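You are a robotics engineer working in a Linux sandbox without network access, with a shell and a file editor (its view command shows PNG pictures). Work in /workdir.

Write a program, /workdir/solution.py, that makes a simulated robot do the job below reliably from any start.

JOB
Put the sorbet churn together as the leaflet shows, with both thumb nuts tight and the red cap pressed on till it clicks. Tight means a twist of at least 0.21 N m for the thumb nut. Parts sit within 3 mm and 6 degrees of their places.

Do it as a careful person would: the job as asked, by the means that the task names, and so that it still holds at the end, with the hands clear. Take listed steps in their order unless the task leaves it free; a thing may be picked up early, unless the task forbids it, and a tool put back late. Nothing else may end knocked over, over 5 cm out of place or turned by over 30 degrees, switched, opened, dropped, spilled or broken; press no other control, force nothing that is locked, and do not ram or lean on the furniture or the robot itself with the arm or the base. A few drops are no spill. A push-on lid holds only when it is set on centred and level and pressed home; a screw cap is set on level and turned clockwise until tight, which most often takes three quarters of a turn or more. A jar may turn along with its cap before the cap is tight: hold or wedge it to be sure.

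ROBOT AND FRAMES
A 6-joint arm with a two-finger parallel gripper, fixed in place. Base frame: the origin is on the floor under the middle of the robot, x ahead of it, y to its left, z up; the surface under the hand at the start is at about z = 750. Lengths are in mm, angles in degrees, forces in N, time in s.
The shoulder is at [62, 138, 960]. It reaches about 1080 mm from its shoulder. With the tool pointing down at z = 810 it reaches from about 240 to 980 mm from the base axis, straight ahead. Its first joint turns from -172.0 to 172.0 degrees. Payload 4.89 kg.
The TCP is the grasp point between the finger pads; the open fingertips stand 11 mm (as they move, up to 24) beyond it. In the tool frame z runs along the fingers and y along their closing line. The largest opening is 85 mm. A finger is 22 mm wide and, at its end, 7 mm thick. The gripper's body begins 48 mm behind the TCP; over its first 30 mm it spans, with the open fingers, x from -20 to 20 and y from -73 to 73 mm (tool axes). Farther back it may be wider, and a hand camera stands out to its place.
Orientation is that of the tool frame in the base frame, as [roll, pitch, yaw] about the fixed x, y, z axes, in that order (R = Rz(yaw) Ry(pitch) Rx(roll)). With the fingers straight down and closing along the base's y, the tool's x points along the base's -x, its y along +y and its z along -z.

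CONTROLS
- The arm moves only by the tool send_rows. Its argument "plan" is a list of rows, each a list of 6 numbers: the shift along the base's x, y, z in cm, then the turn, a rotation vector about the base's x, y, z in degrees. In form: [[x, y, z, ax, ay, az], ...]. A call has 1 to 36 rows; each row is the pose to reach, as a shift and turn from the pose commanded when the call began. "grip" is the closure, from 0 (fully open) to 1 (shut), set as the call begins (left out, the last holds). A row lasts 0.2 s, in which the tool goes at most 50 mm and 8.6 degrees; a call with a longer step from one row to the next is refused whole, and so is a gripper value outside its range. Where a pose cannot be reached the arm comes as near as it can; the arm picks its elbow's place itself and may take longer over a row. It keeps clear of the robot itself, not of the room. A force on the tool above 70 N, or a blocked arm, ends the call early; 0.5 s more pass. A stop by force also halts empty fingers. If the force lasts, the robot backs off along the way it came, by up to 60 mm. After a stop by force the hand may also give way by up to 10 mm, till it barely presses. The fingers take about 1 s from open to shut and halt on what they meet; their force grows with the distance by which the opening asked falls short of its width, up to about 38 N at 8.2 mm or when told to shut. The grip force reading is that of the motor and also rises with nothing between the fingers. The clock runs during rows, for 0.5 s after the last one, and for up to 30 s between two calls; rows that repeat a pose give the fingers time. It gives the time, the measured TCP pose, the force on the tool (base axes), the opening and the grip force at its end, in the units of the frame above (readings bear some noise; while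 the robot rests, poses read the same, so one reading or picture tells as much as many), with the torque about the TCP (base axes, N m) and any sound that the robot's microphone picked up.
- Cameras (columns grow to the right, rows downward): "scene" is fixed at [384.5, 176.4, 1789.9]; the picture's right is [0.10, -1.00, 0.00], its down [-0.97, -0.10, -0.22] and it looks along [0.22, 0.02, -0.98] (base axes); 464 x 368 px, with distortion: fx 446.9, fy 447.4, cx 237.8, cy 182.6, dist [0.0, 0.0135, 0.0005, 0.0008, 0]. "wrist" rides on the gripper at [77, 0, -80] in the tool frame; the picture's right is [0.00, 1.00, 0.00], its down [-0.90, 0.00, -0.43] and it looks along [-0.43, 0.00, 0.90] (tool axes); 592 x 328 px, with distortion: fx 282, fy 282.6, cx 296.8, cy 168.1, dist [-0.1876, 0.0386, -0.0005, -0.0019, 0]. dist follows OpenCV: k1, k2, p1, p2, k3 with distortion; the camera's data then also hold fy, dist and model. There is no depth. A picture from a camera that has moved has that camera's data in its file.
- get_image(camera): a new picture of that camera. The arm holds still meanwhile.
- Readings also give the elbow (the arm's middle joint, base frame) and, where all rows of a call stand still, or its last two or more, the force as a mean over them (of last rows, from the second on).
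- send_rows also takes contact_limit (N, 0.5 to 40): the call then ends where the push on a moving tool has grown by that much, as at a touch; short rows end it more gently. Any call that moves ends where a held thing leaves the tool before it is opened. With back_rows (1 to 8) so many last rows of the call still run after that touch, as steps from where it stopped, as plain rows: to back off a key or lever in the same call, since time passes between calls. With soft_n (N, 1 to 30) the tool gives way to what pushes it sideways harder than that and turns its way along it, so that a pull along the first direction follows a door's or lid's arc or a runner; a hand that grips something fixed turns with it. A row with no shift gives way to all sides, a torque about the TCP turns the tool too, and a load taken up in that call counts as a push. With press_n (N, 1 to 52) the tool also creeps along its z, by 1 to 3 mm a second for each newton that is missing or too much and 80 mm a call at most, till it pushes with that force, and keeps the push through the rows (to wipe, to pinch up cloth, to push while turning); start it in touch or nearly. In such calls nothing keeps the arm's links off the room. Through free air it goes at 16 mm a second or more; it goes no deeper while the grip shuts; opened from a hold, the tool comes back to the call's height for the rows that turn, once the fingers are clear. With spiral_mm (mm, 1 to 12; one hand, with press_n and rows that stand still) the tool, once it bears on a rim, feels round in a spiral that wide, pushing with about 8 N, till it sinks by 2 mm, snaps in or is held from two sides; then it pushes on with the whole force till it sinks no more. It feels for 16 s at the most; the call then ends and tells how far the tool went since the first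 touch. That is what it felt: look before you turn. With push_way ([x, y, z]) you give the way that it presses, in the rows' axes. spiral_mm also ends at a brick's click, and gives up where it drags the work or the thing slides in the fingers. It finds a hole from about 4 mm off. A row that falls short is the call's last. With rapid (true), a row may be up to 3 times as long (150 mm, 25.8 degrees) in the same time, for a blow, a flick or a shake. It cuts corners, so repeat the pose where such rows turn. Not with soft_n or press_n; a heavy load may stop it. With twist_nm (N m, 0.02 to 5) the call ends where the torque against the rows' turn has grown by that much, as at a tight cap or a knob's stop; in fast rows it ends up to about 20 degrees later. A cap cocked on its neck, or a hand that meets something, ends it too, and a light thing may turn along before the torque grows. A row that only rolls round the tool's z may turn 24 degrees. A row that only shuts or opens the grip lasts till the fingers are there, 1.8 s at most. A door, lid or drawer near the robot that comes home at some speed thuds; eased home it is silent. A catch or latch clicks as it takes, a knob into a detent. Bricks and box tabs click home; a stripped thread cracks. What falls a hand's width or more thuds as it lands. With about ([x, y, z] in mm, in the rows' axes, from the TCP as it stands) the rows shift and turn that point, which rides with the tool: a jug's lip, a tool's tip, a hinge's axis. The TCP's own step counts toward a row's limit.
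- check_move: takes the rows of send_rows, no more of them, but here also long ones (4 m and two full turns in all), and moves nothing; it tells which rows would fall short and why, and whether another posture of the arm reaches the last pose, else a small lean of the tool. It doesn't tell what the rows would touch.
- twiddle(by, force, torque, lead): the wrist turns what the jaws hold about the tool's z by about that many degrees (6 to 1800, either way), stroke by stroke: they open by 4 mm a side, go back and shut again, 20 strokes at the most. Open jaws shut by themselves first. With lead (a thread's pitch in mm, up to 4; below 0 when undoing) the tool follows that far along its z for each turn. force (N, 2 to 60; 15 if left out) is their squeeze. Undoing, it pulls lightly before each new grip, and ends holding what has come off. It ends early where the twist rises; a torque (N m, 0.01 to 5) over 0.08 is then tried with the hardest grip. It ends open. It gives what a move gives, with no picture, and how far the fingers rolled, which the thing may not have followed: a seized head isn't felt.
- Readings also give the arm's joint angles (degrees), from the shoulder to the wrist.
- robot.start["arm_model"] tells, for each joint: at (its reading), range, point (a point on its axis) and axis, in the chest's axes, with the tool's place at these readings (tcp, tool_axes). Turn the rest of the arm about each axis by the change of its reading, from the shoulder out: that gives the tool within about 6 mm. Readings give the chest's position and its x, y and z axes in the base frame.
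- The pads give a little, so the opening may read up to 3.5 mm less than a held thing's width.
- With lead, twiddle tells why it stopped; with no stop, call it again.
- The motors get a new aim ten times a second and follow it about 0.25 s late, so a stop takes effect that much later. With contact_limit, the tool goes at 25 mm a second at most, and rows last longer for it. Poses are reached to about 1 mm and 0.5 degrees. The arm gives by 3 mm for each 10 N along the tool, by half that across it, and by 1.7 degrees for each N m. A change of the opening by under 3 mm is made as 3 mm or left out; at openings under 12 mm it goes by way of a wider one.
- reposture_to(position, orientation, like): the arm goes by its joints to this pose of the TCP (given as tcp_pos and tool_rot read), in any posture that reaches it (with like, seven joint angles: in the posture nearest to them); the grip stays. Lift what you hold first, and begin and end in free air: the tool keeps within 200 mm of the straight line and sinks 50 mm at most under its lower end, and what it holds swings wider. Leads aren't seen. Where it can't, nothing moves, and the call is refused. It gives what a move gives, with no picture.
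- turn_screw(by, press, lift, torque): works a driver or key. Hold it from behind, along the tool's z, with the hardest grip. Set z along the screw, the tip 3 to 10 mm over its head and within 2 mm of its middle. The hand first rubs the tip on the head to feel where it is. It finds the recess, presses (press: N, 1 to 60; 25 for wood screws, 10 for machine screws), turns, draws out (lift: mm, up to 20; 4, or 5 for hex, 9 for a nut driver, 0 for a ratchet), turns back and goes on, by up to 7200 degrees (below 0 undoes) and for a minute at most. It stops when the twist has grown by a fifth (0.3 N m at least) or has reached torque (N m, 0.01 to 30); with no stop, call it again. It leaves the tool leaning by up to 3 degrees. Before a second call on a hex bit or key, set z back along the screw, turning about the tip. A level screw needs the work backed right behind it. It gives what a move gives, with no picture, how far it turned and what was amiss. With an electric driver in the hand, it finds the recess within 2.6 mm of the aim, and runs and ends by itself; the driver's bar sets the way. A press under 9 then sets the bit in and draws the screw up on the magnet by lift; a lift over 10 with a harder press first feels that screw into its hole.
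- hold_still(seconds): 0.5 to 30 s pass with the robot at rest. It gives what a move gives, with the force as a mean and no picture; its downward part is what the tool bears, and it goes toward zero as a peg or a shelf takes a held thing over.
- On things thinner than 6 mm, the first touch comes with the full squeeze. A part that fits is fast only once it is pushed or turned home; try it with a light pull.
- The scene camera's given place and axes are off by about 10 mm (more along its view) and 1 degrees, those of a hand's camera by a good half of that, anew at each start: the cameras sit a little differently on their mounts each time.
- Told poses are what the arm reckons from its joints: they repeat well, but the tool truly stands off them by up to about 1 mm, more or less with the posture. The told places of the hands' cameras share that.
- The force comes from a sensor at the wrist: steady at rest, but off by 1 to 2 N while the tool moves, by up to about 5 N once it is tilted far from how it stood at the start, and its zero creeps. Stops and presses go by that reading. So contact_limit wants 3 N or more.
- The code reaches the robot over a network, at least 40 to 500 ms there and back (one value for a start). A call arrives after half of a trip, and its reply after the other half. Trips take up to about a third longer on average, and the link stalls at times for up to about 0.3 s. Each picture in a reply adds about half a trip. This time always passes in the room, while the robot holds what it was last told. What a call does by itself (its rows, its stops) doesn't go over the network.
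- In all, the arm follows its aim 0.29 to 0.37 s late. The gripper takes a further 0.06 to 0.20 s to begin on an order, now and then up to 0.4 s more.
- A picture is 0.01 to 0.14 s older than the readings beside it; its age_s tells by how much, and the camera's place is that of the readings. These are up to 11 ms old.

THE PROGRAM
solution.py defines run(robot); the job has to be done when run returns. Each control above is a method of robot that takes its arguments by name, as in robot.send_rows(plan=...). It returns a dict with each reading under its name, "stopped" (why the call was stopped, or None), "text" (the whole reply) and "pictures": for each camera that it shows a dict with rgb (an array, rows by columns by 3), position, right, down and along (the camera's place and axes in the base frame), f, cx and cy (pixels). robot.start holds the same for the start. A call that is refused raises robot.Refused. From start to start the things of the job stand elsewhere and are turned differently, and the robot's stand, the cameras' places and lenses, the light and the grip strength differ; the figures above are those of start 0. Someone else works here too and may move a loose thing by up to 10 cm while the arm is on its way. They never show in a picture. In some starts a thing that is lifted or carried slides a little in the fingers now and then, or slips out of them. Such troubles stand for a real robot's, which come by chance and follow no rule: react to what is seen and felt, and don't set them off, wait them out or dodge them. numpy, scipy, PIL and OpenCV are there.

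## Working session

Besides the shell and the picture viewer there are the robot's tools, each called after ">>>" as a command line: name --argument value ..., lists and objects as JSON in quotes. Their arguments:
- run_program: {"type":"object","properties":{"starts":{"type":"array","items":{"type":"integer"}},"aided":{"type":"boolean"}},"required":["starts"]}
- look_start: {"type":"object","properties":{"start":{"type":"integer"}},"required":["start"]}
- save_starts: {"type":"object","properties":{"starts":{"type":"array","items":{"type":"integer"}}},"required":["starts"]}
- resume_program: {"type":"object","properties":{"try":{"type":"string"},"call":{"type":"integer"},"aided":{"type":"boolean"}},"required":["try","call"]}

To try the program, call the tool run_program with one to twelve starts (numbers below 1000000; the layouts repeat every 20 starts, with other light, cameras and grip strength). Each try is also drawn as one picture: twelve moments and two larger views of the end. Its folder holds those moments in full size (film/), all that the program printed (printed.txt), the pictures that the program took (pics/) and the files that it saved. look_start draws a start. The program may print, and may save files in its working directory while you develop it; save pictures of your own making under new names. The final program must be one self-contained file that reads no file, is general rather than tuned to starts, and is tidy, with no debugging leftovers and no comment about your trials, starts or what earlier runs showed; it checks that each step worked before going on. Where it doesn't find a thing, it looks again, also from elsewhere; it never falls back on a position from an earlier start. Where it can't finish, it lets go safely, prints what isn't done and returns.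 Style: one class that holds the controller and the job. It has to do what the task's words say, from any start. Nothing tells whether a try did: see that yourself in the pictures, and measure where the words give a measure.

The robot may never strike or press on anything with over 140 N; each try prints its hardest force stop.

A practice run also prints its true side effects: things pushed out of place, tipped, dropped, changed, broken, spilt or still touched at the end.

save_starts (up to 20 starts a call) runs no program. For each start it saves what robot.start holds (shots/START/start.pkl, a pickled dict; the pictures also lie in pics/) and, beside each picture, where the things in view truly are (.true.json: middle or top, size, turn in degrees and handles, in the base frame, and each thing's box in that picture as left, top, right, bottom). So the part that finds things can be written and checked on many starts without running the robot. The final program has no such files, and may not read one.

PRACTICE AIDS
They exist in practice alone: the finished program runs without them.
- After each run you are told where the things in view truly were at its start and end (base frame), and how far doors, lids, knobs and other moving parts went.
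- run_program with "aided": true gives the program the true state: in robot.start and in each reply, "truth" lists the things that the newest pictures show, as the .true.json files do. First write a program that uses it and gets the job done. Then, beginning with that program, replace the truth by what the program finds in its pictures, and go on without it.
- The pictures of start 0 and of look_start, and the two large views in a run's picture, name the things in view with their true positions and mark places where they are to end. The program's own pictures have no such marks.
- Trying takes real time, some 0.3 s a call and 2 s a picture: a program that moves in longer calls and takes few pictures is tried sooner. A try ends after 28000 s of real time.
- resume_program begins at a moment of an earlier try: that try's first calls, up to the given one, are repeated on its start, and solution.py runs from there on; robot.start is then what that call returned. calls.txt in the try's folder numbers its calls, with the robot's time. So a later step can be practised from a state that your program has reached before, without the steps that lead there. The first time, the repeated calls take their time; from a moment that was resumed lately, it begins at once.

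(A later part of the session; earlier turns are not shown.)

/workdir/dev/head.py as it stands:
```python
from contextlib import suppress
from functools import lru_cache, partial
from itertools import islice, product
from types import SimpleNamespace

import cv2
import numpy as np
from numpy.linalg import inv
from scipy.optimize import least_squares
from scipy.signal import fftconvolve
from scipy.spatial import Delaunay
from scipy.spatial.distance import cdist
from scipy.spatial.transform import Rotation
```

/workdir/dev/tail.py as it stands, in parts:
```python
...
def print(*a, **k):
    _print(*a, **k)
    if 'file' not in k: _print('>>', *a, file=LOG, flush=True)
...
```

```bash
cd /workdir/dev; cat plan.py; sed -n 1,330p job.py
```

```text
def beads(start, end, radius):
    """Balls along a line, as rows of middle and radius."""
    count = int(np.linalg.norm(np.subtract(end, start)) / radius) + 2
    return np.c_[np.linspace(start, end, count), np.full(count, radius)]


def carried(pose, balls):
    return np.c_[apply(pose, balls[:, :3]), balls[:, 3]]


@lru_cache
def hand_balls(opening):
    """Balls that fill the gripper and its camera, in the tool frame."""
    y, z = opening / 2, fingertip(opening)
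    finger = np.vstack([beads((x, y + 3.75, z - 3.75), (x, y + 3.75, z - 37), 3.75) for x in (-7.3, 0, 7.3)]
                       + [beads((x, y + 7.5, z - 20), (x, y + 24, z - 51), 7.5) for x in (-4, 4)]
                       + [beads((x, y + 24, z - 51), (x, 60, -85), 9) for x in (-5, 5)]
                       + [beads((x, y + 8, z - 46), (x, 13, -77), 7) for x in (-12, 12)])
    return np.vstack([finger, finger * (1, -1, 1, 1), beads((0, -35, -80), (0, 35, -80), 20),
                      np.c_[ring(25, corners=10), np.tile((-93, 13), (10, 1))], beads((0, 0, -115), (0, 0, -295), 44),
                      beads((50, 0, -118), (78, 0, -97), 24)] + [beads((-42, y, -87), (-42, y, -107), 18) for y in (-10, 10)])


FOREARM_BALLS = np.vstack([beads((0, 7, 0), (0, 7, FOREARM - 30), 72), (0, 7, FOREARM, 76)])
WRIST_BALLS = np.vstack([beads((0, -10, 0), (0, SIDE, 0), 62), beads((-15, SIDE, 0), (WRIST, SIDE, 0), 60)])


@lru_cache
def part_balls(kind):
    """Points on a part's edges and corners, and balls that fill it."""
    solids = MODELS[kind].solids
    points = np.vstack([MODELS[kind].edges[::4, :3]] + [solid.corners for solid in solids])
    grid = np.array(list(product(*(np.arange(low + 3, high, 13) for low, high in zip(points.min(axis=0), points.max(axis=0))))))
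    depth = np.max([np.min(solid.faces[:, 3] - grid @ solid.faces[:, :3].T, axis=1) for solid in solids], axis=0)
    return np.vstack([np.c_[points, np.zeros(len(points))], np.c_[grid, depth][depth > 0]])


def gap(balls, things):
    """The least distance between the balls and things that are given as (kind, pose)."""
    least = np.inf
    for kind, pose in things:
        points = apply(inv(pose), balls[:, :3])
        near = np.linalg.norm(points, axis=1) - balls[:, 3] < MODELS[kind].size + 50
        for solid in MODELS[kind].solids if near.any() else ():
            over = points[near] @ solid.faces[:, :3].T - solid.faces[:, 3]
            aside, along = np.maximum(over[:, :-2].max(axis=1), 0), np.maximum(over[:, -2:].max(axis=1), 0)
            least = min(least, np.min(np.hypot(aside, along) + np.minimum(over.max(axis=1), 0) - balls[near, 3]))
    return least


def clearance(tool, load, things):
    """How far the arm, with these balls on its tool, keeps from the things; -inf out of reach."""
    joints = joints_for(tool)
    if joints is None:
        return -np.inf
    _, elbow, pitch, _, _ = links(joints)
    balls = np.vstack([carried(tool, load), carried(elbow, FOREARM_BALLS), carried(pitch, WRIST_BALLS)])
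    if np.min(balls[:, 2] - balls[:, 3]) < TABLE_Z - 1:
        return -1.0
    return min(gap(balls, things), 50.0)


def raised(pose, height):
    return shift(z=height) @ pose


def straight(start, end, step):
    """The poses of a straight move in steps of at most that many mm, or a quarter as many degrees."""
    way = between(start, end)
    count = int(max(np.linalg.norm(way[:3]), 4 * np.linalg.norm(way[3:])) / step) + 1
    return [moved(start, way * (k + 1) / count) for k in range(count)]


def by_joints(start, end):
    """The poses of a move that turns all joints evenly, in steps that fit a row."""
    first, last = joints_for(start, slack=6), joints_for(end, slack=6)
    count = int(np.linalg.norm(between(start, end)[:3]) / 40) + 1
    while True:
        poses = [links(first + (last - first) * k / count)[-1] for k in range(1, count)] + [end]
        steps = np.array([between(a, b) for a, b in zip([start] + poses, poses)])
        if np.linalg.norm(steps[:, :3], axis=1).max() < 40 and np.linalg.norm(steps[:, 3:], axis=1).max() < 8:
            return poses
        count += 1 + count // 8


def lifted_to(pose, load, level, draw_in):
    """A reachable pose whose load clears a level, drawn in toward the arm's root by at least so much."""
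    balls = carried(pose, load)
    pose = raised(pose, max(0.0, level - np.min(balls[:, 2] - balls[:, 3])))
    inward = ROOT[:2, 3] - pose[:2, 3]
    options = (shift(*inward / np.linalg.norm(inward) * way) @ pose for way in np.arange(draw_in, 300, 15))
    return next((option for option in options if joints_for(option) is not None), None)


def route(start, end, load, things):
    """The poses of a path that keeps well clear of the things, or None."""
    wanted = min(25.0, clearance(end, load, things) - 2)
    if wanted < -2:
        return None
    near = np.linalg.norm(between(start, end)[:2]) < 100
    levels = ([0] if near else []) + [TABLE_Z + height for height in (175, 210, 250, 290)]
    best = (0.0, None)
    for draw_in, level in product((0, 60, 150), levels):
        stations = [start, lifted_to(start, load, level, draw_in), lifted_to(end, load, level, draw_in), end]
        if any(station is None for station in stations):
            continue
        poses = [pose for a, b in zip(stations, stations[1:]) if not np.allclose(a, b) for pose in by_joints(a, b)] or [end]
        room = min(clearance(pose, load, things) for pose in poses)
        if room >= wanted:
            return poses
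        best = max(best, (room, poses), key=lambda option: option[0])
    return best[1]
TILTS = (0, 15, -15, 25, -25, 30, -30, 35, -35, 40, -40, 45, -45)


def handling(width, floor, seat=0, entry=15, aside=None, yaws=range(0, 360, 15), spots=(0,), tilts=(0, 15, -15), rolls=(0,),
             short=0, wiggle=0, mistaken=()):
    """How a part is handled.

    It is gripped where it is width wide, with no finger lower than floor, at the first of the spots along its x
    and with the tool at one of the yaws and tilts; at need also at the other spots, and rolled about a lying part.
    In the churn its foot comes to the height seat; it first meets something at the height entry, and stays short
    of its seat until it is fastened. With the hand shifted by aside, the camera sees past it. wiggle is how far
    it is turned when feeling for its place; mistaken lists turns that look much the same.
    """
    return SimpleNamespace(width=width, floor=floor, seat=seat, entry=entry, aside=aside, yaws=yaws, spots=spots, tilts=tilts,
                           rolls=rolls, short=short, wiggle=wiggle, mistaken=mistaken, opening=min(width + 14, 85))


HANDLING = {
    "canister": handling(80, 80, 14, 160, (-55, 0), tilts=TILTS),
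    "dasher": handling(10, 103, 17.5, 160, (-55, 0), tilts=TILTS),
    "lid": handling(25.5, 11.5, 107, 169, (-55, 0)),
    "bridge": handling(36, 4, 125, 169, (-50, 38), (0, 180), (0, -40, -60, 70, -80, 85), (0,), wiggle=0.5, mistaken=(180,)),
    "nut": handling(28, 4, 141, 157, (-35, 0), range(15, 360, 30), tilts=(0,), short=6),
    "large gear": handling(23.6, 9.5, 141, 169, (-45, 0), np.arange(11.25, 360, 22.5), wiggle=5, mistaken=range(15, 90, 15)),
    "cap": handling(17.7, 2.5, 161, 169, (-30, 0), short=1),
    "small gear": handling(18.5, 14, 141, 171, (-35, 0), np.arange(22.5, 360, 45), wiggle=7, mistaken=(30, 60)),
    "crank": handling(24.8, 2, 178, 197, (-35, 0), (0, 180, 25, -25, 155, -155), wiggle=4),
    "fallen canister": handling(80, 26.6, yaws=(0, 180), spots=(32, 0, -32), tilts=(45, -45), rolls=(0, 20, -20, 35, -35)),
    "fallen dasher": handling(52.3, 38, yaws=(0, 180), spots=(-10, -48, 8), tilts=(45, -45), rolls=(0, 15, -15)),
    "balanced dasher": handling(71, 22.7, yaws=(0, 180), spots=(-10, -48, 8), tilts=(45, -45), rolls=(0, 15, -15)),
    "fallen bridge": handling(7, 24, spots=(0, -30, 25, -60, 65)),
    "fallen small gear": handling(18.5, 1, yaws=(0, 180), spots=(1, 8), tilts=(50, -50)),
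    "left-lying crank": handling(20, 1, yaws=(0, 180), tilts=(45, -45)),
    "right-lying crank": handling(20, 1, yaws=(0, 180), tilts=(45, -45)),
}
SURVEY = [(470, -60, 0), (480, 250, 0), (440, 560, 10), (640, 520, 30), (760, 430, -30), (730, 330, 90), (700, 200, 0),
          (760, 150, -90), (700, -60, 0)]


class Trouble(Exception):
    """The job cannot go on."""


class Setback(Trouble):
    """A step did not work out, but may after a new look round."""


def tool_pose(reading):
    pose = shift(*reading["tcp_pos"])
    pose[:3, :3] = Rotation.from_euler("xyz", reading["tool_rot"], degrees=True).as_matrix()
    return pose


def levelled(pose, height):
    return shift(*pose[:2, 3], height) @ turn("z", yaw_of(pose))


def backed(tool, way):
    return tool @ shift(z=-way)


def grasp_pose(spec, spot, yaw, tilt, roll=0):
    """The tool's pose in the frame of the part that it grips."""
    height = spec.floor + 8 * np.cos(np.radians(tilt)) + 11 * abs(np.sin(np.radians(tilt)))
    axis = shift(z=spec.floor + 13.4)
    pinch = axis @ turn("x", roll) @ inv(axis) @ shift(spot, 0, height) @ turn("z", yaw) @ turn("y", tilt)
    return backed(pinch @ DOWN, fingertip(spec.width) - 8)


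@lru_cache
def clean_grasps(kind, freely):
    """The usual grasps of a part, or all, in which nothing but the pads meets it; each with its cost."""
    spec, grasps = HANDLING[kind], []
    choices = (spec.spots, spec.yaws, TILTS, spec.rolls) if freely else (spec.spots[:1], spec.yaws, spec.tilts, (0,))
    for spot, yaw, tilt, roll in product(*choices):
        grasp = grasp_pose(spec, spot, yaw, tilt, roll)
        opened, closing = (carried(grasp, hand_balls(opening)) for opening in (spec.opening, spec.width + 4))
        if (min(gap(opened, [(kind, np.eye(4))]), np.min(opened[:, 2] - opened[:, 3])) > 0.5
                and np.all(cdist(MODELS[kind].edges[:, :3], closing[:, :3]) > closing[:, 3])):
            grasps.append((grasp, 0.4 * (abs(tilt) + abs(roll)) - 0.1 * tilt + abs(spot) / 20))
    return grasps


class Churn:
    def __init__(self, robot):
        self.robot, self.reading = robot, robot.start
        self.aim = tool_pose(robot.start)
        self.mount = self.told_mount = inv(self.aim) @ camera_pose(robot.start["pictures"]["wrist"])
        self.things, self.built, self.gains = [], [], np.ones(3)
        self.held = self.in_hand = self.held_width = self.work_area = None
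        self.clicked = False

    # Moving

    @property
    def tool(self):
        return tool_pose(self.reading)

    @property
    def opening(self):
        return float(np.clip(round(self.reading["grip_width"]), 0, 85))

    def others(self, *left_out):
        """The things that stand about, as (kind, pose)."""
        return [(thing.kind, thing.pose) for thing in self.things if all(thing is not one for one in (self.held, *left_out))]

    def load(self):
        balls = hand_balls(self.opening)
        return np.vstack([balls, carried(self.in_hand, part_balls(self.held.kind))]) if self.held else balls

    def send(self, poses, **options):
        """Moves through the poses and tells whether it came to the end."""
        for first in range(0, len(poses), 20):
            chunk = poses[first:first + 20]
            rows = [(between(self.aim, pose) * (0.1, 0.1, 0.1, 1, 1, 1)).tolist() for pose in chunk]
            self.reading = self.robot.send_rows(plan=rows, **options)
            self.aim = self.tool if self.reading["stopped"] else chunk[-1]
            self.clicked |= any(sound in self.reading.get("heard", "") for sound in ("snap", "click"))
            if self.held:
                self.check_grip()
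            if self.reading["stopped"]:
                return False
        return True

    def check_grip(self):
        """Notices when the held part has gone, or has slid on till the fingers hold it by a thinner place."""
        if "left the tool" in (self.reading["stopped"] or ""):
            lost, self.held = self.held, None
            raise Setback(f"the {lost.kind} has slipped out of the fingers")
        if self.reading["grip_width"] < self.held_width - 5:
            self.held_width = self.reading["grip_width"]
            self.start_over("has slid in the fingers")

    def glide(self, goal, step=20.0, **options):
        return self.send(straight(self.aim, goal, step) + [goal], **options)

    def meets(self, goal, force, step=1.2):
        """Shifts the tool toward the goal till something pushes back with that force, and tells whether anything did."""
        start, way = self.aim, goal[:3, 3] - self.aim[:3, 3]
        if self.glide(goal, step, contact_limit=force):
            return False
        self.aim = shift(*way * (between(start, self.tool)[:3] @ way) / (way @ way)) @ start
        return True

    def travel(self, goal):
        poses = route(self.aim, goal, self.load(), self.others())
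        if poses is None:
            raise Setback("there is no clear way")
        if not self.send(poses + [goal] * 2):
            raise Setback(f"the arm was stopped: {self.reading['stopped']}")

    def roomiest(self, stations):
        """The first of the poses with room to spare, or else the one with the most room."""
        return max(stations, key=lambda station: min(5, clearance(station, self.load(), self.others())))

    def set_opening(self, opening):
        self.send([self.aim] * 2, grip=float(np.clip(1 - opening / 85, 0, 1)))
        self.send([self.aim] * 2)

    def home_in(self, goal, within=0.25):
        """Goes to a nearby pose in free air. Each move ends a little off, so it comes again till it is close."""
        self.glide(goal, 10)
        for attempt in range(10):
            error = between(self.tool, goal)
            if np.linalg.norm(error[:2]) < within + 0.03 * attempt and np.abs(error[3:]).max() < 0.35:
                break
            aim = moved(self.aim, error / (attempt + 2))
            self.send([moved(aim, np.array([2.5 * np.cos(2.4 * attempt), 2.5 * np.sin(2.4 * attempt), 1, 0, 0, 0])), aim, aim])

    # Seeing

    def hand(self):
        """The solids of the fingers and of what they hold, in the tool frame."""
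        solids = MODELS[self.held.kind].solids if self.held else ()
        return fingers(self.opening) + [placed(solid, self.in_hand) for solid in solids]

    def look(self):
        picture = self.robot.get_image(camera="wrist")["pictures"]["wrist"]
        tool = camera_pose(picture) @ inv(self.told_mount)
        tool[:3, 3] = self.reading["tcp_pos"]
        return make_view(picture, tool, self.hand(), self.gains)

    def surveys(self):
        """Yields views of the whole table, then more and more of them, taken from other places."""
        views = []
        for dx, dy, dyaw in ((0, 0, 0), (-40, 70, 40), (-10, -70, -40)):
            for x, y, yaw in SURVEY:
                station = shift(x + dx, y + dy, TABLE_Z + 295) @ turn("z", yaw + dyaw) @ DOWN
                if clearance(station, self.load(), self.others()) > 15:
                    self.travel(station)
                    views.append(self.look())
            yield views

    def matches(self, part, views, others):
        """The likeliest poses of a part on the table, each with its edge and colour match."""
        matches = [settle_pose(part, pose, views, self.mount, others, 12.0, 6.0)
                   for pose in candidates(part, views, self.mount, others)]
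        return sorted((match for match in matches if match[2] > 0.3), key=lambda match: -match[1] * match[2])

    def close_views(self, part, pose, count=1):
        """So many views from close over a part, as far as the hand can get there."""
        top, views = max(solid.corners[:, 2].max() for solid in part.solids), []
        over = shift(*pose[:3, 3] + (0, 0, top + 80)) @ turn("z", np.degrees(np.arctan2(pose[1, 3], pose[0, 3])))
        for way, yaw in product((0, 60), (0, 60, -60, 120, -120)):
            station = over @ shift(-way) @ turn("z", yaw) @ DOWN
            if len(views) < count and clearance(station, self.load(), self.others()) > 12:
                self.travel(station)
                views.append(self.look())
        return views

    def find(self, part, views, others):
        """How well the best match for a part on the table fits, and its pose or None. Weak ones get a closer look."""
        matches = [match for match in self.matches(part, views, others) if match[1] > 0.2]
        if matches and matches[0][1] < 0.4:
            matches = [settle_pose(part, pose, self.close_views(part, pose) or views, self.mount, others, 14.0, 30.0)
                       for pose, _, _ in matches]
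        return max(((share * colour, pose) for pose, share, colour in matches if share > 0.28 and colour > 0.3),
                   key=lambda match: match[0], default=(0.0, None))

    def take_stock(self):
        """Finds all things, and on the way the colour of the light and how the camera sits on the hand."""
        for views in self.surveys():
            gains = white_balance(views, self.mount)
            self.gains *= gains
            for view in views:
                view.rgb *= gains
            pairs = feature_rays(views)
            self.mount = rough_mount(pairs, self.mount)
            items = [(MODELS[kind], pose, (3, 3, 0, 0, 0, 2)) for kind in ("pail", "bridge", "lid")
                     for pose, _, _ in self.matches(MODELS[kind], views, ())[:1]]
            for heights in ((-8, 0, 8), (0,)):
                fits = [fit(items, views, raised(self.mount, height), (), (4, 4, 4, 0.5, 0.5, 0.5)) for height in heights]
                poses, self.mount, _ = max(fits, key=lambda result: result[2].sum())
                items = [(part, pose, spread) for (part, _, spread), pose in zip(items, poses)]
            leaflet = find_leaflet(pairs, views, self.mount)
            self.things, missing = [] if leaflet is None else [SimpleNamespace(kind="leaflet", pose=leaflet)], []
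            for kind in ("pail", "bridge", "lid", "large gear", "crank", "cap", "canister", "dasher", "nut", "nut", "small gear"):
                _, pose = self.find(MODELS[kind], views, self.others())
                if pose is None:
                    missing.append(kind)
                else:
                    self.things.append(SimpleNamespace(kind=kind, pose=pose))
            if not missing:
                return
        raise Trouble(f"not to be seen: {', '.join(missing)}")

    def calibrate(self):
        """Fits the camera's mount to close views of a flat part from several sides."""
        for thing in self.named("large gear") + self.named("lid") + self.named("crank") + self.named("bridge"):
            x, y = thing.pose[:2, 3]
            stations = [shift(x, y, TABLE_Z + height) @ turn("z", np.degrees(np.arctan2(y, x)) + yaw) @ DOWN
                        for height, yaw in ((150, -120), (150, 0), (150, 100), (70, 100), (70, 0), (70, -120))]
            stations, views = [station for station in stations if clearance(station, self.load(), self.others()) > 12], []
            for station in stations if len(stations) >= 5 else ():
                self.travel(station)
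                views.append(self.look())
                if not self.locate(thing, views[-1:]):
                    self.look_again(thing)
                    break
            if len(views) >= 5 and self.locate(thing, views):
                for _ in range(2):
                    items = [(MODELS[thing.kind], thing.pose, (3, 3, 0, 0, 0, 2))]
                    (thing.pose,), self.mount, _ = fit(items, views, self.mount, self.others(), (2, 2, 2, 0.4, 0.4, 0.4))
                return

    def locate(self, thing, views, reach=5.0, swing=8.0, least_share=0.3):
        """Updates the pose of a thing that is about where it was, and tells whether it is."""
        part, others = MODELS[thing.kind], self.others(thing)
        pose, share, colour = settle_pose(part, thing.pose, views, self.mount, others, reach, swing)
        if share < least_share or colour < 0.2:
            return False
        if thing.kind == "fallen canister":
            pose = mouth_first(pose, views, self.mount, others)
        turned = [refine(part, pose @ turn("z", yaw), (1, 1, 0, 0, 0, 1), views, self.mount, others)
                  for yaw in HANDLING[thing.kind].mistaken]
        thing.pose = max([(pose, share)] + turned, key=lambda match: match[1])[0]
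        return True

    def locate_churn(self, views, anywhere=False):
        """Updates the poses of the pail and all that is fitted to it, and tells whether they were found."""
        pail, others = self.built[0].pose, self.others(*self.built)
        whole = combined([(MODELS[thing.kind], inv(pail) @ thing.pose) for thing in self.built])
        pose, share, _ = settle_pose(whole, pail, views, self.mount, others, 7.0, 6.0)
        if share < 0.3:
            pose = self.find(whole, views, others)[1] if anywhere else None
            if pose is None:
                return False
            pose = pose @ turn("z", 180 * (abs(wrap(yaw_of(pose) - yaw_of(pail))) > 90))
        for thing in self.built:
            thing.pose = pose @ inv(pail) @ thing.pose
        return True

    def locate_held(self, view, spread=(0.3, 0.1, 0.3, 0.1, 0.3, 0.3)):
        """Updates the pose of the part in the hand; returns how far it has slid or turned, infinity if it is not made out."""
        views, held = [SimpleNamespace(**{**vars(view), "hand": fingers(self.opening)})], MODELS[self.held.kind]
        grasp = inv(self.in_hand)
        pinch = shift(*apply(grasp, (0, 0, fingertip(self.opening) - 8))) @ turn("z", yaw_of(grasp @ DOWN))
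        part, start = combined([(held, inv(pinch))], held.symmetry), view.tool @ self.in_hand @ pinch
        pose, share = refine(part, start, spread, views, self.mount)
        slides = np.array([(x, 0, z) for x in np.arange(-1.6, 1.7, 0.8) for z in np.arange(-24, 4.1, 0.8)]) @ start[:3, :3].T
        turns = [start @ turn(axis, angle) for axis, most in (("y", 30), ("z", 12))
                 for angle in sorted(np.arange(-most, most + 1, 1.5), key=abs)]
        slid = search(part, turns, slides, views, self.mount, (), 1.5)
        slid, slid_share = refine(part, slid, (0.4, 0.1, 1.5, 0.1, 1, 1), views, self.mount)
        if max(share, slid_share) < 0.33:
            return np.inf
        way = np.linalg.norm(between(pose, slid))
        has_slid = slid_share > share + 0.08 and way > 1.2
        self.in_hand = inv(view.tool) @ (slid if has_slid else pose) @ inv(pinch)
        view.hand = self.hand()
        return way * has_slid

    def follow_held(self, view):
        """Tells whether the held part has slid a little. If it has slid far, it is put down to be gripped anew."""
        way = self.locate_held(view)
        if way > 12:
            self.start_over("has slid in the fingers")
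        return way > 0

    def look_again(self, wanted):
        """Surveys the table anew and notes what has been moved; tells whether the wanted thing was found."""
        for views in self.surveys():
            loose = [thing for thing in self.things if thing is not self.held and thing.kind in HANDLING and not self.is_built(thing)]
            astray = [thing for thing in loose if not self.locate(thing, views, 2.0, 2.0, 0.4)]
            found = self.locate_churn(views, anywhere=True)
            for thing in astray:
                kinds = [kind for kind in MODELS if upright(kind) == upright(thing.kind)]
                _, pose, kind = max(((*self.find(MODELS[kind], views, self.others(*astray)), kind) for kind in kinds),
                                    key=lambda match: match[0])
                if pose is not None:
```

```bash
cd /workdir/dev; sed -n 331,720p job.py
```

```text
                    thing.kind, thing.pose, astray = kind, pose, [other for other in astray if other is not thing]
                    self.locate(thing, views)
            if found and all(thing is not wanted for thing in astray):
                return True
        if not found:
            raise Trouble("the pail is not to be seen")
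        return False

    def look_at_seat(self, thing, seat):
        """Tells whether a part has dropped onto its place in the churn, and if so notes its pose."""
        kind = upright(thing.kind)
        part, others, rise = MODELS[kind], self.others(thing), min(HANDLING[kind].entry - HANDLING[kind].seat, 45)
        views = self.close_views(part, raised(seat, rise), 3)
        offsets = np.vstack([offset_grid(3, 1.0) + (0, 0, height) for height in np.arange(0, rise + 1)])
        turns = [seat @ turn("z", yaw) for yaw in np.arange(0, max(part.symmetry, 1), 3)]
        pose = search(part, turns, offsets, views, self.mount, others, reluctance=0)
        pose, share = refine(part, pose, (1, 1, 1, 0, 0, 2), views, self.mount, others)
        if share < 0.35 or colour_match(part, pose, views, self.mount, others) < 0.2:
            return False
        thing.kind, thing.pose = kind, pose
        return True

    def named(self, kind):
        return [thing for thing in self.things if thing.kind == kind]

    def is_built(self, thing):
        return any(thing is one for one in self.built)

    # Picking up

    def grasps(self, thing, pose, freely=False):
        """Yields the grasps that the hand has room for with a part at this pose, each with its cost."""
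        hand, others = hand_balls(HANDLING[thing.kind].opening), self.others(thing)
        for grasp, cost in clean_grasps(thing.kind, freely):
            joints = joints_for(pose @ grasp)
            if joints is not None:
                room = min(clearance(backed(pose @ grasp, way), hand, others) for way in (0, 20, 40, 60))
                if room > (1 if freely else 3):
                    yield grasp, cost + abs(joints[5]) / 100 - min(room, 14)

    def first_fitting(self, thing, grasps, goals):
        """The first of the grasps that lets the part be put at one of the goals, or None."""
        return next((grasp for grasp, _ in grasps if any(self.room_to_put(thing, goal, grasp) > 1 for goal in goals)), None)

    def choose_grasp(self, thing, goals, freely=False):
        return self.first_fitting(thing, sorted(self.grasps(thing, thing.pose, freely), key=lambda option: option[1]), goals)

    def room_to_put(self, thing, goal, grasp):
        """The hand's clearance while it brings a part down to the goal and lets go."""
        spec, tool = HANDLING[thing.kind], goal @ grasp
        return min(clearance(pose, hand_balls(spec.opening), self.others(thing))
                   for pose in (tool, backed(tool, 45), raised(tool, spec.entry - spec.seat + 15)))

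    def pick(self, thing, goals, freely=False):
        """Picks a part up so that it can be put at one of the goals; tells whether there is such a grasp."""
        spec, views = HANDLING[thing.kind], []
        grasp = self.choose_grasp(thing, goals, freely)
        if grasp is None:
            return False
        self.set_opening(spec.opening)
        for ways in ((120, 90, 60), (45,)):
            self.travel(self.roomiest([backed(thing.pose @ grasp, way) for way in ways]))
            views.append(self.look())
            before = thing.pose
            if not (self.locate(thing, views[-1:]) and self.locate(thing, views)):
                raise Setback(f"the {thing.kind} is not where it was")
            if np.linalg.norm(between(before, thing.pose)[3:]) > 8:
                grasp = self.choose_grasp(thing, goals, freely)
                if grasp is None:
                    return False
        if np.linalg.norm(between(self.aim, backed(thing.pose @ grasp, 45))) > 10:
            self.travel(backed(thing.pose @ grasp, 45))
        self.home_in(backed(thing.pose @ grasp, 45), 0.4)
        if self.meets(self.aim @ shift(z=45), 6, 3):
            self.glide(backed(self.aim, 40), 6)
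            raise Setback(f"the fingers met something by the {thing.kind}")
        self.set_opening(spec.width - 10)
        if abs(self.reading["grip_width"] - spec.width) > 3:
            self.let_go(thing)
            raise Setback(f"the fingers missed the {thing.kind}")
        self.held, self.in_hand, self.held_width = thing, inv(self.tool) @ thing.pose, spec.width
        self.in_hand[1, 3] = inv(grasp)[1, 3]
        self.locate_held(self.look(), (1, 0.3, 0, 0, 0, 3))
        if thing.pose[2, 3] > TABLE_Z + 5:
            self.draw_out()
        else:
            self.glide(raised(self.aim, 20), 5)
        return True

    def let_go(self, thing):
        self.held = None
        self.set_opening(HANDLING[thing.kind].opening)
        self.glide(backed(self.aim, 45), 6)

    def free_spots(self, thing, kind):
        """Yields places among the things' first ones where a part can rest and be gripped with ease, nearest first."""
        spec, others = HANDLING[kind], self.others(thing)
        balls, hand = part_balls(kind), hand_balls(spec.opening)
        grasp = grasp_pose(spec, spec.spots[0], spec.yaws[0], spec.tilts[0])
        grid = np.mgrid[450:850:25, -200:700:25].reshape(2, -1).T
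        for margin, (x, y) in product((16, 7), sorted(grid, key=lambda spot: np.linalg.norm(spot - thing.pose[:2, 3]))):
            for yaw in sorted(range(-150, 181, 30), key=abs):
                spot = shift(x, y, TABLE_Z) @ turn("z", yaw_of(thing.pose) + yaw)
                if (self.work_area.find_simplex(apply(spot, balls[:, :3])[:, :2]).min() >= 0
                        and all(gap(carried(raised(spot, height), balls), others) > margin for height in (0, 40, 80, 120))
                        and any(clearance(spot @ grasp @ turn("z", half), hand, others) > margin - 4 for half in (0, 180))):
                    yield spot

    def set_down(self, spots):
        """Puts the held part on the table at the first of the spots that the hand has room for."""
        thing = self.held
        spot = next((spot for spot in spots if self.room_to_put(thing, spot, inv(self.in_hand)) > 3), None)
        if spot is None:
            raise Trouble(f"there is no room to put the {thing.kind} down")
        self.travel(raised(spot, 35) @ inv(self.in_hand))
        self.locate_held(self.look())
        self.glide(raised(spot, 30) @ inv(self.in_hand), 5)
        self.meets(raised(self.aim, -38), 4)
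        self.let_go(thing)
        thing.pose = spot

    def draw_out(self):
        """Lifts the held part clear of the churn."""
        below = -self.height_over(shift(z=TABLE_Z + HANDLING[self.held.kind].entry + 15))
        if below > 0 and self.meets(raised(self.aim, below), 9, 3):
            raise Trouble(f"the {self.held.kind} is stuck")

    def put_back(self):
        self.draw_out()
        self.set_down(self.free_spots(self.held, self.held.kind))

    def start_over(self, why):
        kind = self.held.kind
        self.put_back()
        raise Setback(f"the {kind} {why}")

    def fetch(self, thing, goals):
        """Picks a part up; if it cannot be gripped properly where it stands, it is moved to a better place first."""
        if not self.pick(thing, goals):
            spots = [spot for spot in islice(self.free_spots(thing, thing.kind), 80)
                     if self.first_fitting(thing, self.grasps(thing, spot), goals) is not None]
            if not self.pick(thing, spots, freely=True):
                raise Trouble(f"the {thing.kind} cannot be gripped where it stands")
            self.set_down(spots)
            if not self.pick(thing, goals):
                raise Setback(f"the {thing.kind} is hard to get at")

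    def stand_up(self, thing):
        """Sets a part that has fallen over on its foot again."""
        kind = upright(thing.kind)
        if kind == "bridge":
            self.roll_back(thing)
            return
        spots = [spot @ inv(RESTS[thing.kind]) for spot in islice(self.free_spots(thing, kind), 60)]
        if not self.held:
            self.fetch(thing, spots)
        self.set_down(spots)
        thing.kind, thing.pose = kind, thing.pose @ RESTS[thing.kind]

    def roll_back(self, bridge):
        """Pushes the upper edge of the fallen bridge till it drops onto its feet."""
        spec = HANDLING[bridge.kind]
        strokes = [[bridge.pose @ shift(spot, y, spec.floor + fingertip(0) + up) @ turn("z", yaw) @ DOWN
                    for y, up in ((36, 40), (36, 0), (-4, 0), (-4, 40))] for spot, yaw in product(spec.spots, (90, -90))]
        stroke = next((stroke for stroke in strokes
                       if min(clearance(pose, hand_balls(0), self.others(bridge)) for pose in stroke) > 3), None)
        if stroke is None:
            raise Trouble("the fallen bridge cannot be got at")
        self.set_opening(0)
        self.travel(stroke[0])
        if not self.meets(stroke[1], 6, 3):
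            self.meets(stroke[2], 6, 2)
        self.glide(raised(self.aim, 40), 6)
        self.set_opening(85)
        self.look_again(bridge)
        if bridge.kind != "bridge":
            raise Setback("the bridge still lies on its side")

    # Fitting

    def seat_of(self, kind, guide, x):
        """Where a part belongs: at x along the guide, which is a part of the churn."""
        seat = guide.pose @ shift(x)
        seat[2, 3] = TABLE_Z + HANDLING[kind].seat
        if kind == "small gear":
            seat = seat @ turn("z", -2 * wrap(yaw_of(self.named("large gear")[0].pose) - yaw_of(seat), 15))
        return seat

    def fit_part(self, thing, guide, x=0.0):
        """Fits a part at x along the guide."""
        kind = upright(thing.kind)
        yaws = range(0, 360, {"bridge": 180, "crank": 90}.get(kind, MODELS[kind].symmetry or 15))
        for attempt in range(8):
            try:
                if self.held:
                    self.draw_out()
                if attempt and not (self.look_again(thing) or self.look_at_seat(thing, self.seat_of(kind, guide, x))):
                    raise Trouble(f"the {kind} is not to be seen")
                if thing.kind != kind:
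                    self.stand_up(thing)
                if not self.held:
                    self.fetch(thing, [self.seat_of(kind, guide, x) @ turn("z", yaw) for yaw in yaws])
                goal = self.bring(guide, x, yaws)
                self.insert(goal)
                break
            except Setback as setback:
                print(f"Trying again: {setback}.")
        else:
            raise Trouble(f"the {kind} could not be fitted")
        if kind == "nut":
            self.screw(goal)
        if kind in ("large gear", "small gear", "crank"):
            self.square_up()
        if kind == "cap":
            self.press(8)
        thing.pose = levelled(self.tool @ self.in_hand, goal[2, 3])
        self.let_go(thing)
        self.built.append(thing)
        if kind == "cap" and not self.clicked:
            self.press_with_fingertips(thing)
        self.check_seated(thing, goal)

    def bring(self, guide, x, yaws):
        """Carries the held part to just over its place, and returns that place."""
        thing, spec, grasp = self.held, HANDLING[self.held.kind], inv(self.in_hand)
        seat, above = self.seat_of(thing.kind, guide, x), spec.entry - spec.seat

        def merit(yaw):
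            goal = seat @ turn("z", yaw)
            room = self.room_to_put(thing, goal, grasp)
            outward = thing.kind == "crank" and abs(wrap(yaw_of(goal) - yaw_of(self.named("bridge")[0].pose))) < 46
            return min(room, 8) + 8 * outward - abs(joints_for(goal @ grasp)[5]) / 100 if room > 0.5 else -np.inf

        yaw = max(yaws, key=merit)
        if merit(yaw) == -np.inf:
            self.start_over("cannot be fitted with this grip")
        overs = [raised(seat, above + 20) @ turn("z", yaw + extra) @ grasp
                 for extra in ((90, -90, 60, -60) if thing.kind == "bridge" else (0, 45, -45, 90, -90, 135, -135))]
        stations = [shift(*over[:2, :2] @ spec.aside) @ over for over in overs]
        self.travel(self.roomiest(stations))
        views = [self.look()]
        self.follow_held(views[0])
        if not self.locate_churn(views):
            raise Setback("the pail is not where it was")
        guide.pose, _ = refine(MODELS[guide.kind], guide.pose, (0.7, 0.7, 0, 0, 0, 0.7), views, self.mount, self.others(guide))
        goal = self.seat_of(thing.kind, guide, x) @ turn("z", yaw)
        self.travel(raised(goal, above + 12) @ inv(self.in_hand))
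        return goal

    def height_over(self, goal):
        return (self.tool @ self.in_hand)[2, 3] - goal[2, 3]

    def insert(self, goal):
        spec, self.clicked = HANDLING[self.held.kind], False
        for _ in range(3):
            self.follow_held(self.look())
            if self.room_to_put(self.held, goal, inv(self.in_hand)) < 0:
                break
            self.home_in(raised(goal, spec.entry - spec.seat + 3) @ inv(self.in_hand))
            if self.feel_way_in(goal):
                return
            self.draw_out()
        self.start_over("does not go home")

    def feel_way_in(self, goal):
        """Lowers the held part, trying spots round about wherever it bears too early; tells whether it came to the goal."""
        spec, lowest, misses = HANDLING[self.held.kind], np.inf, 0
        while misses < 14:
            self.meets(raised(self.aim, -self.height_over(goal) - 4), 8 if misses else 4)
            if self.height_over(goal) < spec.short + 4 or self.clicked and self.held.kind == "cap":
                return True
            if self.follow_held(self.look()):
                return self.height_over(goal) < spec.short + 4
            height = self.height_over(goal)
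            if height < lowest - 0.7:
                lowest, middle, misses = height, shift(*between(goal, self.tool @ self.in_hand)[:2]) @ goal, 0
            radius, bearing = 0.45 * np.sqrt(misses), 2.4 * misses
            six = np.array([radius * np.cos(bearing), radius * np.sin(bearing), height + 2.5, 0, 0, spec.wiggle * np.sin(1.9 * misses)])
            clear, beside = raised(self.aim, 2.5), moved(middle, six) @ inv(self.in_hand)
            self.send([clear] * 2 + straight(clear, beside, 20) + [beside])
            misses += 1
        return False

    def square_up(self):
        """Turns the held part of the drive on its axle till it stands square to the pail."""
        off = wrap(yaw_of(self.tool @ self.in_hand) - yaw_of(self.built[0].pose), 90)
        if 1.5 < abs(off) < 20:
            self.glide(self.aim @ self.in_hand @ turn("z", -off) @ inv(self.in_hand), 6, twist_nm=0.15)

    def screw(self, goal):
        """Turns the held nut down till it is tight. Between the turns the hand is set straight over the stud."""
        x, y = (self.tool @ self.in_hand)[:2, 3]
        lowest, to_go = (goal @ inv(self.in_hand))[2, 3], self.height_over(goal)
        for torque in (0.3, 0.3, 0.3, 0.3, 0.3, 0.3, 0.27, 0.25):
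            self.reading = self.robot.twiddle(by=720, force=20, torque=torque, lead=PITCH)
            self.aim = self.tool
            to_go -= PITCH * self.reading.get("fingers rolled", 0) / 360
            if "torque asked for" in (self.reading["stopped"] or "") and to_go < 2.5:
                return
            self.glide(shift(x, y, lowest + max(to_go - 1, 0)) @ turn("z", yaw_of(self.aim @ DOWN)) @ DOWN, 5)
        self.let_go(self.held)
        raise Trouble("a nut does not come tight")

    def press(self, steps):
        """Presses down step by step till something has clicked, and eases off."""
        rest = self.reading["ft_force"][2]
        for _ in range(steps):
            if self.clicked or self.reading["ft_force"][2] > rest + 35:
                break
            self.glide(raised(self.aim, -1.5), 0.8)
        self.glide(self.tool, 2)

    def press_with_fingertips(self, cap):
        over = shift(*cap.pose[:2, 3], cap.pose[2, 3] + fingertip(0) + 25) @ turn("z", yaw_of(self.aim @ DOWN)) @ DOWN
        self.set_opening(0)
        self.home_in(over, 0.5)
        self.meets(raised(self.aim, -16), 4)
        self.press(12)
        self.glide(raised(self.aim, 35), 6)
        if not self.clicked:
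            raise Trouble("the cap does not click")

    def check_seated(self, thing, goal):
        """Makes sure that a part that was let go of sits at its place."""
        self.set_opening(85)
        for station in (self.aim, raised(self.aim, 30) @ turn("z", 60), raised(self.aim, 30) @ turn("z", -60)):
            if clearance(station, self.load(), self.others()) > 2:
                self.travel(station)
                pose, share = refine(MODELS[thing.kind], thing.pose, (1, 1, 1, 0, 0, 2), [self.look()], self.mount, self.others(thing))
                if share > 0.25 and np.linalg.norm(between(goal, pose)[:3]) < 3.5:
                    thing.pose = levelled(pose, goal[2, 3])
                    return
        raise Trouble(f"the {thing.kind} is not seen at its place")

    # The job

    def assemble(self):
        self.take_stock()
        self.built = self.named("pail")
        self.work_area = Delaunay(np.vstack([apply(pose, MODELS[kind].solids[0].corners)[:, :2] for kind, pose in self.others()]))
        self.calibrate()
        one = {thing.kind: thing for thing in self.things}
        self.fit_part(one["canister"], one["pail"])
        self.fit_part(one["dasher"], one["pail"])
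        self.fit_part(one["lid"], one["dasher"])
        self.fit_part(one["bridge"], one["pail"])
        for nut, x in zip(self.named("nut"), (STUD_X, -STUD_X)):
            self.fit_part(nut, one["pail"], x)
        self.fit_part(one["large gear"], one["dasher"])
        self.fit_part(one["cap"], one["dasher"])
        self.fit_part(one["small gear"], one["bridge"], PIN_X)
        self.fit_part(one["crank"], one["small gear"])

    def leave(self):
        """Puts down what is still in the hand and takes the hand away."""
        failures = (Trouble, self.robot.Refused)
        with suppress(*failures):
            if self.held:
                self.put_back()
        with suppress(*failures):
            if self.held:
                self.meets(raised(self.aim, -self.height_over(shift(z=TABLE_Z)) - 4), 4)
                self.let_go(self.held)
        with suppress(*failures):
            self.travel(tool_pose(self.robot.start))

    def run(self):
        try:
            self.assemble()
            print("The churn is put together.")
        except (Trouble, self.robot.Refused) as trouble:
            left = [thing.kind for thing in self.things if thing.kind in HANDLING and not self.is_built(thing)]
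            print(f"Not done: {trouble}. Not fitted: {', '.join(left) or 'nothing else'}.")
        self.leave()


def run(robot):
    Churn(robot).run()
```

```bash
cd /workdir/dev; mkdir -p old/v23; cp head.py kin.py models.py vision.py detect.py plan.py job.py old/v23/; for f in kin models vision detect plan job; do awk -v f=$f 'length>125{print f":"NR":"length}' $f.py; done | tr '\n' ' '; echo; awk 'length>120' ../solution.py | wc -l
cat > unused.py <<'E'
import ast,re,collections
src=open('/workdir/solution.py').read(); t=ast.parse(src)
loads=collections.Counter(n.id for n in ast.walk(t) if isinstance(n,ast.Name) and isinstance(n.ctx,ast.Load))
attrs=collections.Counter(n.attr for n in ast.walk(t) if isinstance(n,ast.Attribute) and isinstance(n.ctx,ast.Load))
for n in t.body:
    if isinstance(n,(ast.Import,ast.ImportFrom)):
        for a in n.names:
            if not loads[a.asname or a.name]: print('import',a.name)
    if isinstance(n,(ast.FunctionDef,ast.ClassDef)) and not loads[n.name]: print('def',n.name)
    if isinstance(n,ast.Assign):
        for m in ast.walk(n.targets[0]):
            if isinstance(m,ast.Name) and not loads[m.id]: print('const',m.id)
    if isinstance(n,ast.ClassDef):
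        for m in n.body:
            if isinstance(m,ast.FunctionDef) and not attrs[m.name]: print('method',m.name)
for f in ast.walk(t):
    if isinstance(f,ast.FunctionDef):
        l={n.id for n in ast.walk(f) if isinstance(n,ast.Name) and isinstance(n.ctx,ast.Load)}
        s={n.id for n in ast.walk(f) if isinstance(n,ast.Name) and isinstance(n.ctx,ast.Store)}|{a.arg for a in f.args.args}
        u=s-l-{'_','self'}
        if u: print(f.name,u)
for n in ast.walk(t):
    if isinstance(n,ast.Attribute) and isinstance(n.ctx,ast.Store) and not attrs[n.attr]: print('attr',n.attr)
    if isinstance(n,ast.Call) and getattr(n.func,'id','')=='SimpleNamespace':
        for k in n.keywords:
            if k.arg and not attrs[k.arg]: print('field',k.arg)
E
python3 unused.py
```

```text
models:53:127 models:195:128 vision:139:129 detect:114:128 detect:204:128 detect:208:128 plan:21:126 plan:33:128 job:14:126 job:168:127 job:237:130 job:294:126 job:323:134 job:575:127 job:608:136 job:659:135 job:670:130 
42
method __init__
def run
```

```bash
cd /workdir/dev; cat ed.py; for s in models:53 models:195 vision:139 detect:114 detect:204 detect:208 plan:21 plan:33 job:14 job:168 job:237 job:294 job:323 job:575 job:608 job:659 job:670; do f=${s%:*}; n=${s#*:}; sed -n ${n}p $f.py; done
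```

```text
def edit(f,*pairs):
    s=open(f).read()
    for a,b in pairs:
        assert s.count(a)==1,(f,s.count(a),a)
        s=s.replace(a,b)
    open(f,'w').write(s)
def block(f,start,end,new):
    s=open(f).read(); assert s.count(start)==1,(f,start); i=s.index(start); j=s.index(end,i+1)
    open(f,'w').write(s[:i]+new+s[j:])
    return SimpleNamespace(faces=np.c_[normals, solid.faces[:, 3] + normals @ pose[:3, 3]], corners=apply(pose, solid.corners))
                          dots("busy", 10, list(product(range(10, 29, 3), (-5, 0, 5)))), dots("grey", 22, ring(4, corners=12))],
            points, normals = visible_edges(part, start @ nudge(state[k] * scale[k]), view, mount @ nudge(state[-1] * scale[-1]),
    return np.array([(x, y, 0.0) for x in np.arange(-reach, reach + 1e-6, step) for y in np.arange(-reach, reach + 1e-6, step)])
            most, pose = on.sum(), turn("z", yaw) @ shift(np.median(feet[on]), np.median(local[on, 1]), TABLE_Z) @ turn("x", 90)
    return search(MODELS["leaflet"], [pose @ turn("y", a) for a in np.arange(-3, 3.1, 0.75)], offsets, views, mount, (), 1.5, 0)
                      beads((50, 0, -118), (78, 0, -97), 24)] + [beads((-42, y, -87), (-42, y, -107), 18) for y in (-10, 10)])
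    grid = np.array(list(product(*(np.arange(low + 3, high, 13) for low, high in zip(points.min(axis=0), points.max(axis=0))))))
    return SimpleNamespace(width=width, floor=floor, seat=seat, entry=entry, aside=aside, yaws=yaws, spots=spots, tilts=tilts,
            self.send([moved(aim, np.array([2.5 * np.cos(2.4 * attempt), 2.5 * np.sin(2.4 * attempt), 1, 0, 0, 0])), aim, aim])
            for kind in ("pail", "bridge", "lid", "large gear", "crank", "cap", "canister", "dasher", "nut", "nut", "small gear"):
        """Updates the pose of the part in the hand; returns how far it has slid or turned, infinity if it is not made out."""
            loose = [thing for thing in self.things if thing is not self.held and thing.kind in HANDLING and not self.is_built(thing)]
        guide.pose, _ = refine(MODELS[guide.kind], guide.pose, (0.7, 0.7, 0, 0, 0, 0.7), views, self.mount, self.others(guide))
            six = np.array([radius * np.cos(bearing), radius * np.sin(bearing), height + 2.5, 0, 0, spec.wiggle * np.sin(1.9 * misses)])
                pose, share = refine(MODELS[thing.kind], thing.pose, (1, 1, 1, 0, 0, 2), [self.look()], self.mount, self.others(thing))
        self.work_area = Delaunay(np.vstack([apply(pose, MODELS[kind].solids[0].corners)[:, :2] for kind, pose in self.others()]))
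```

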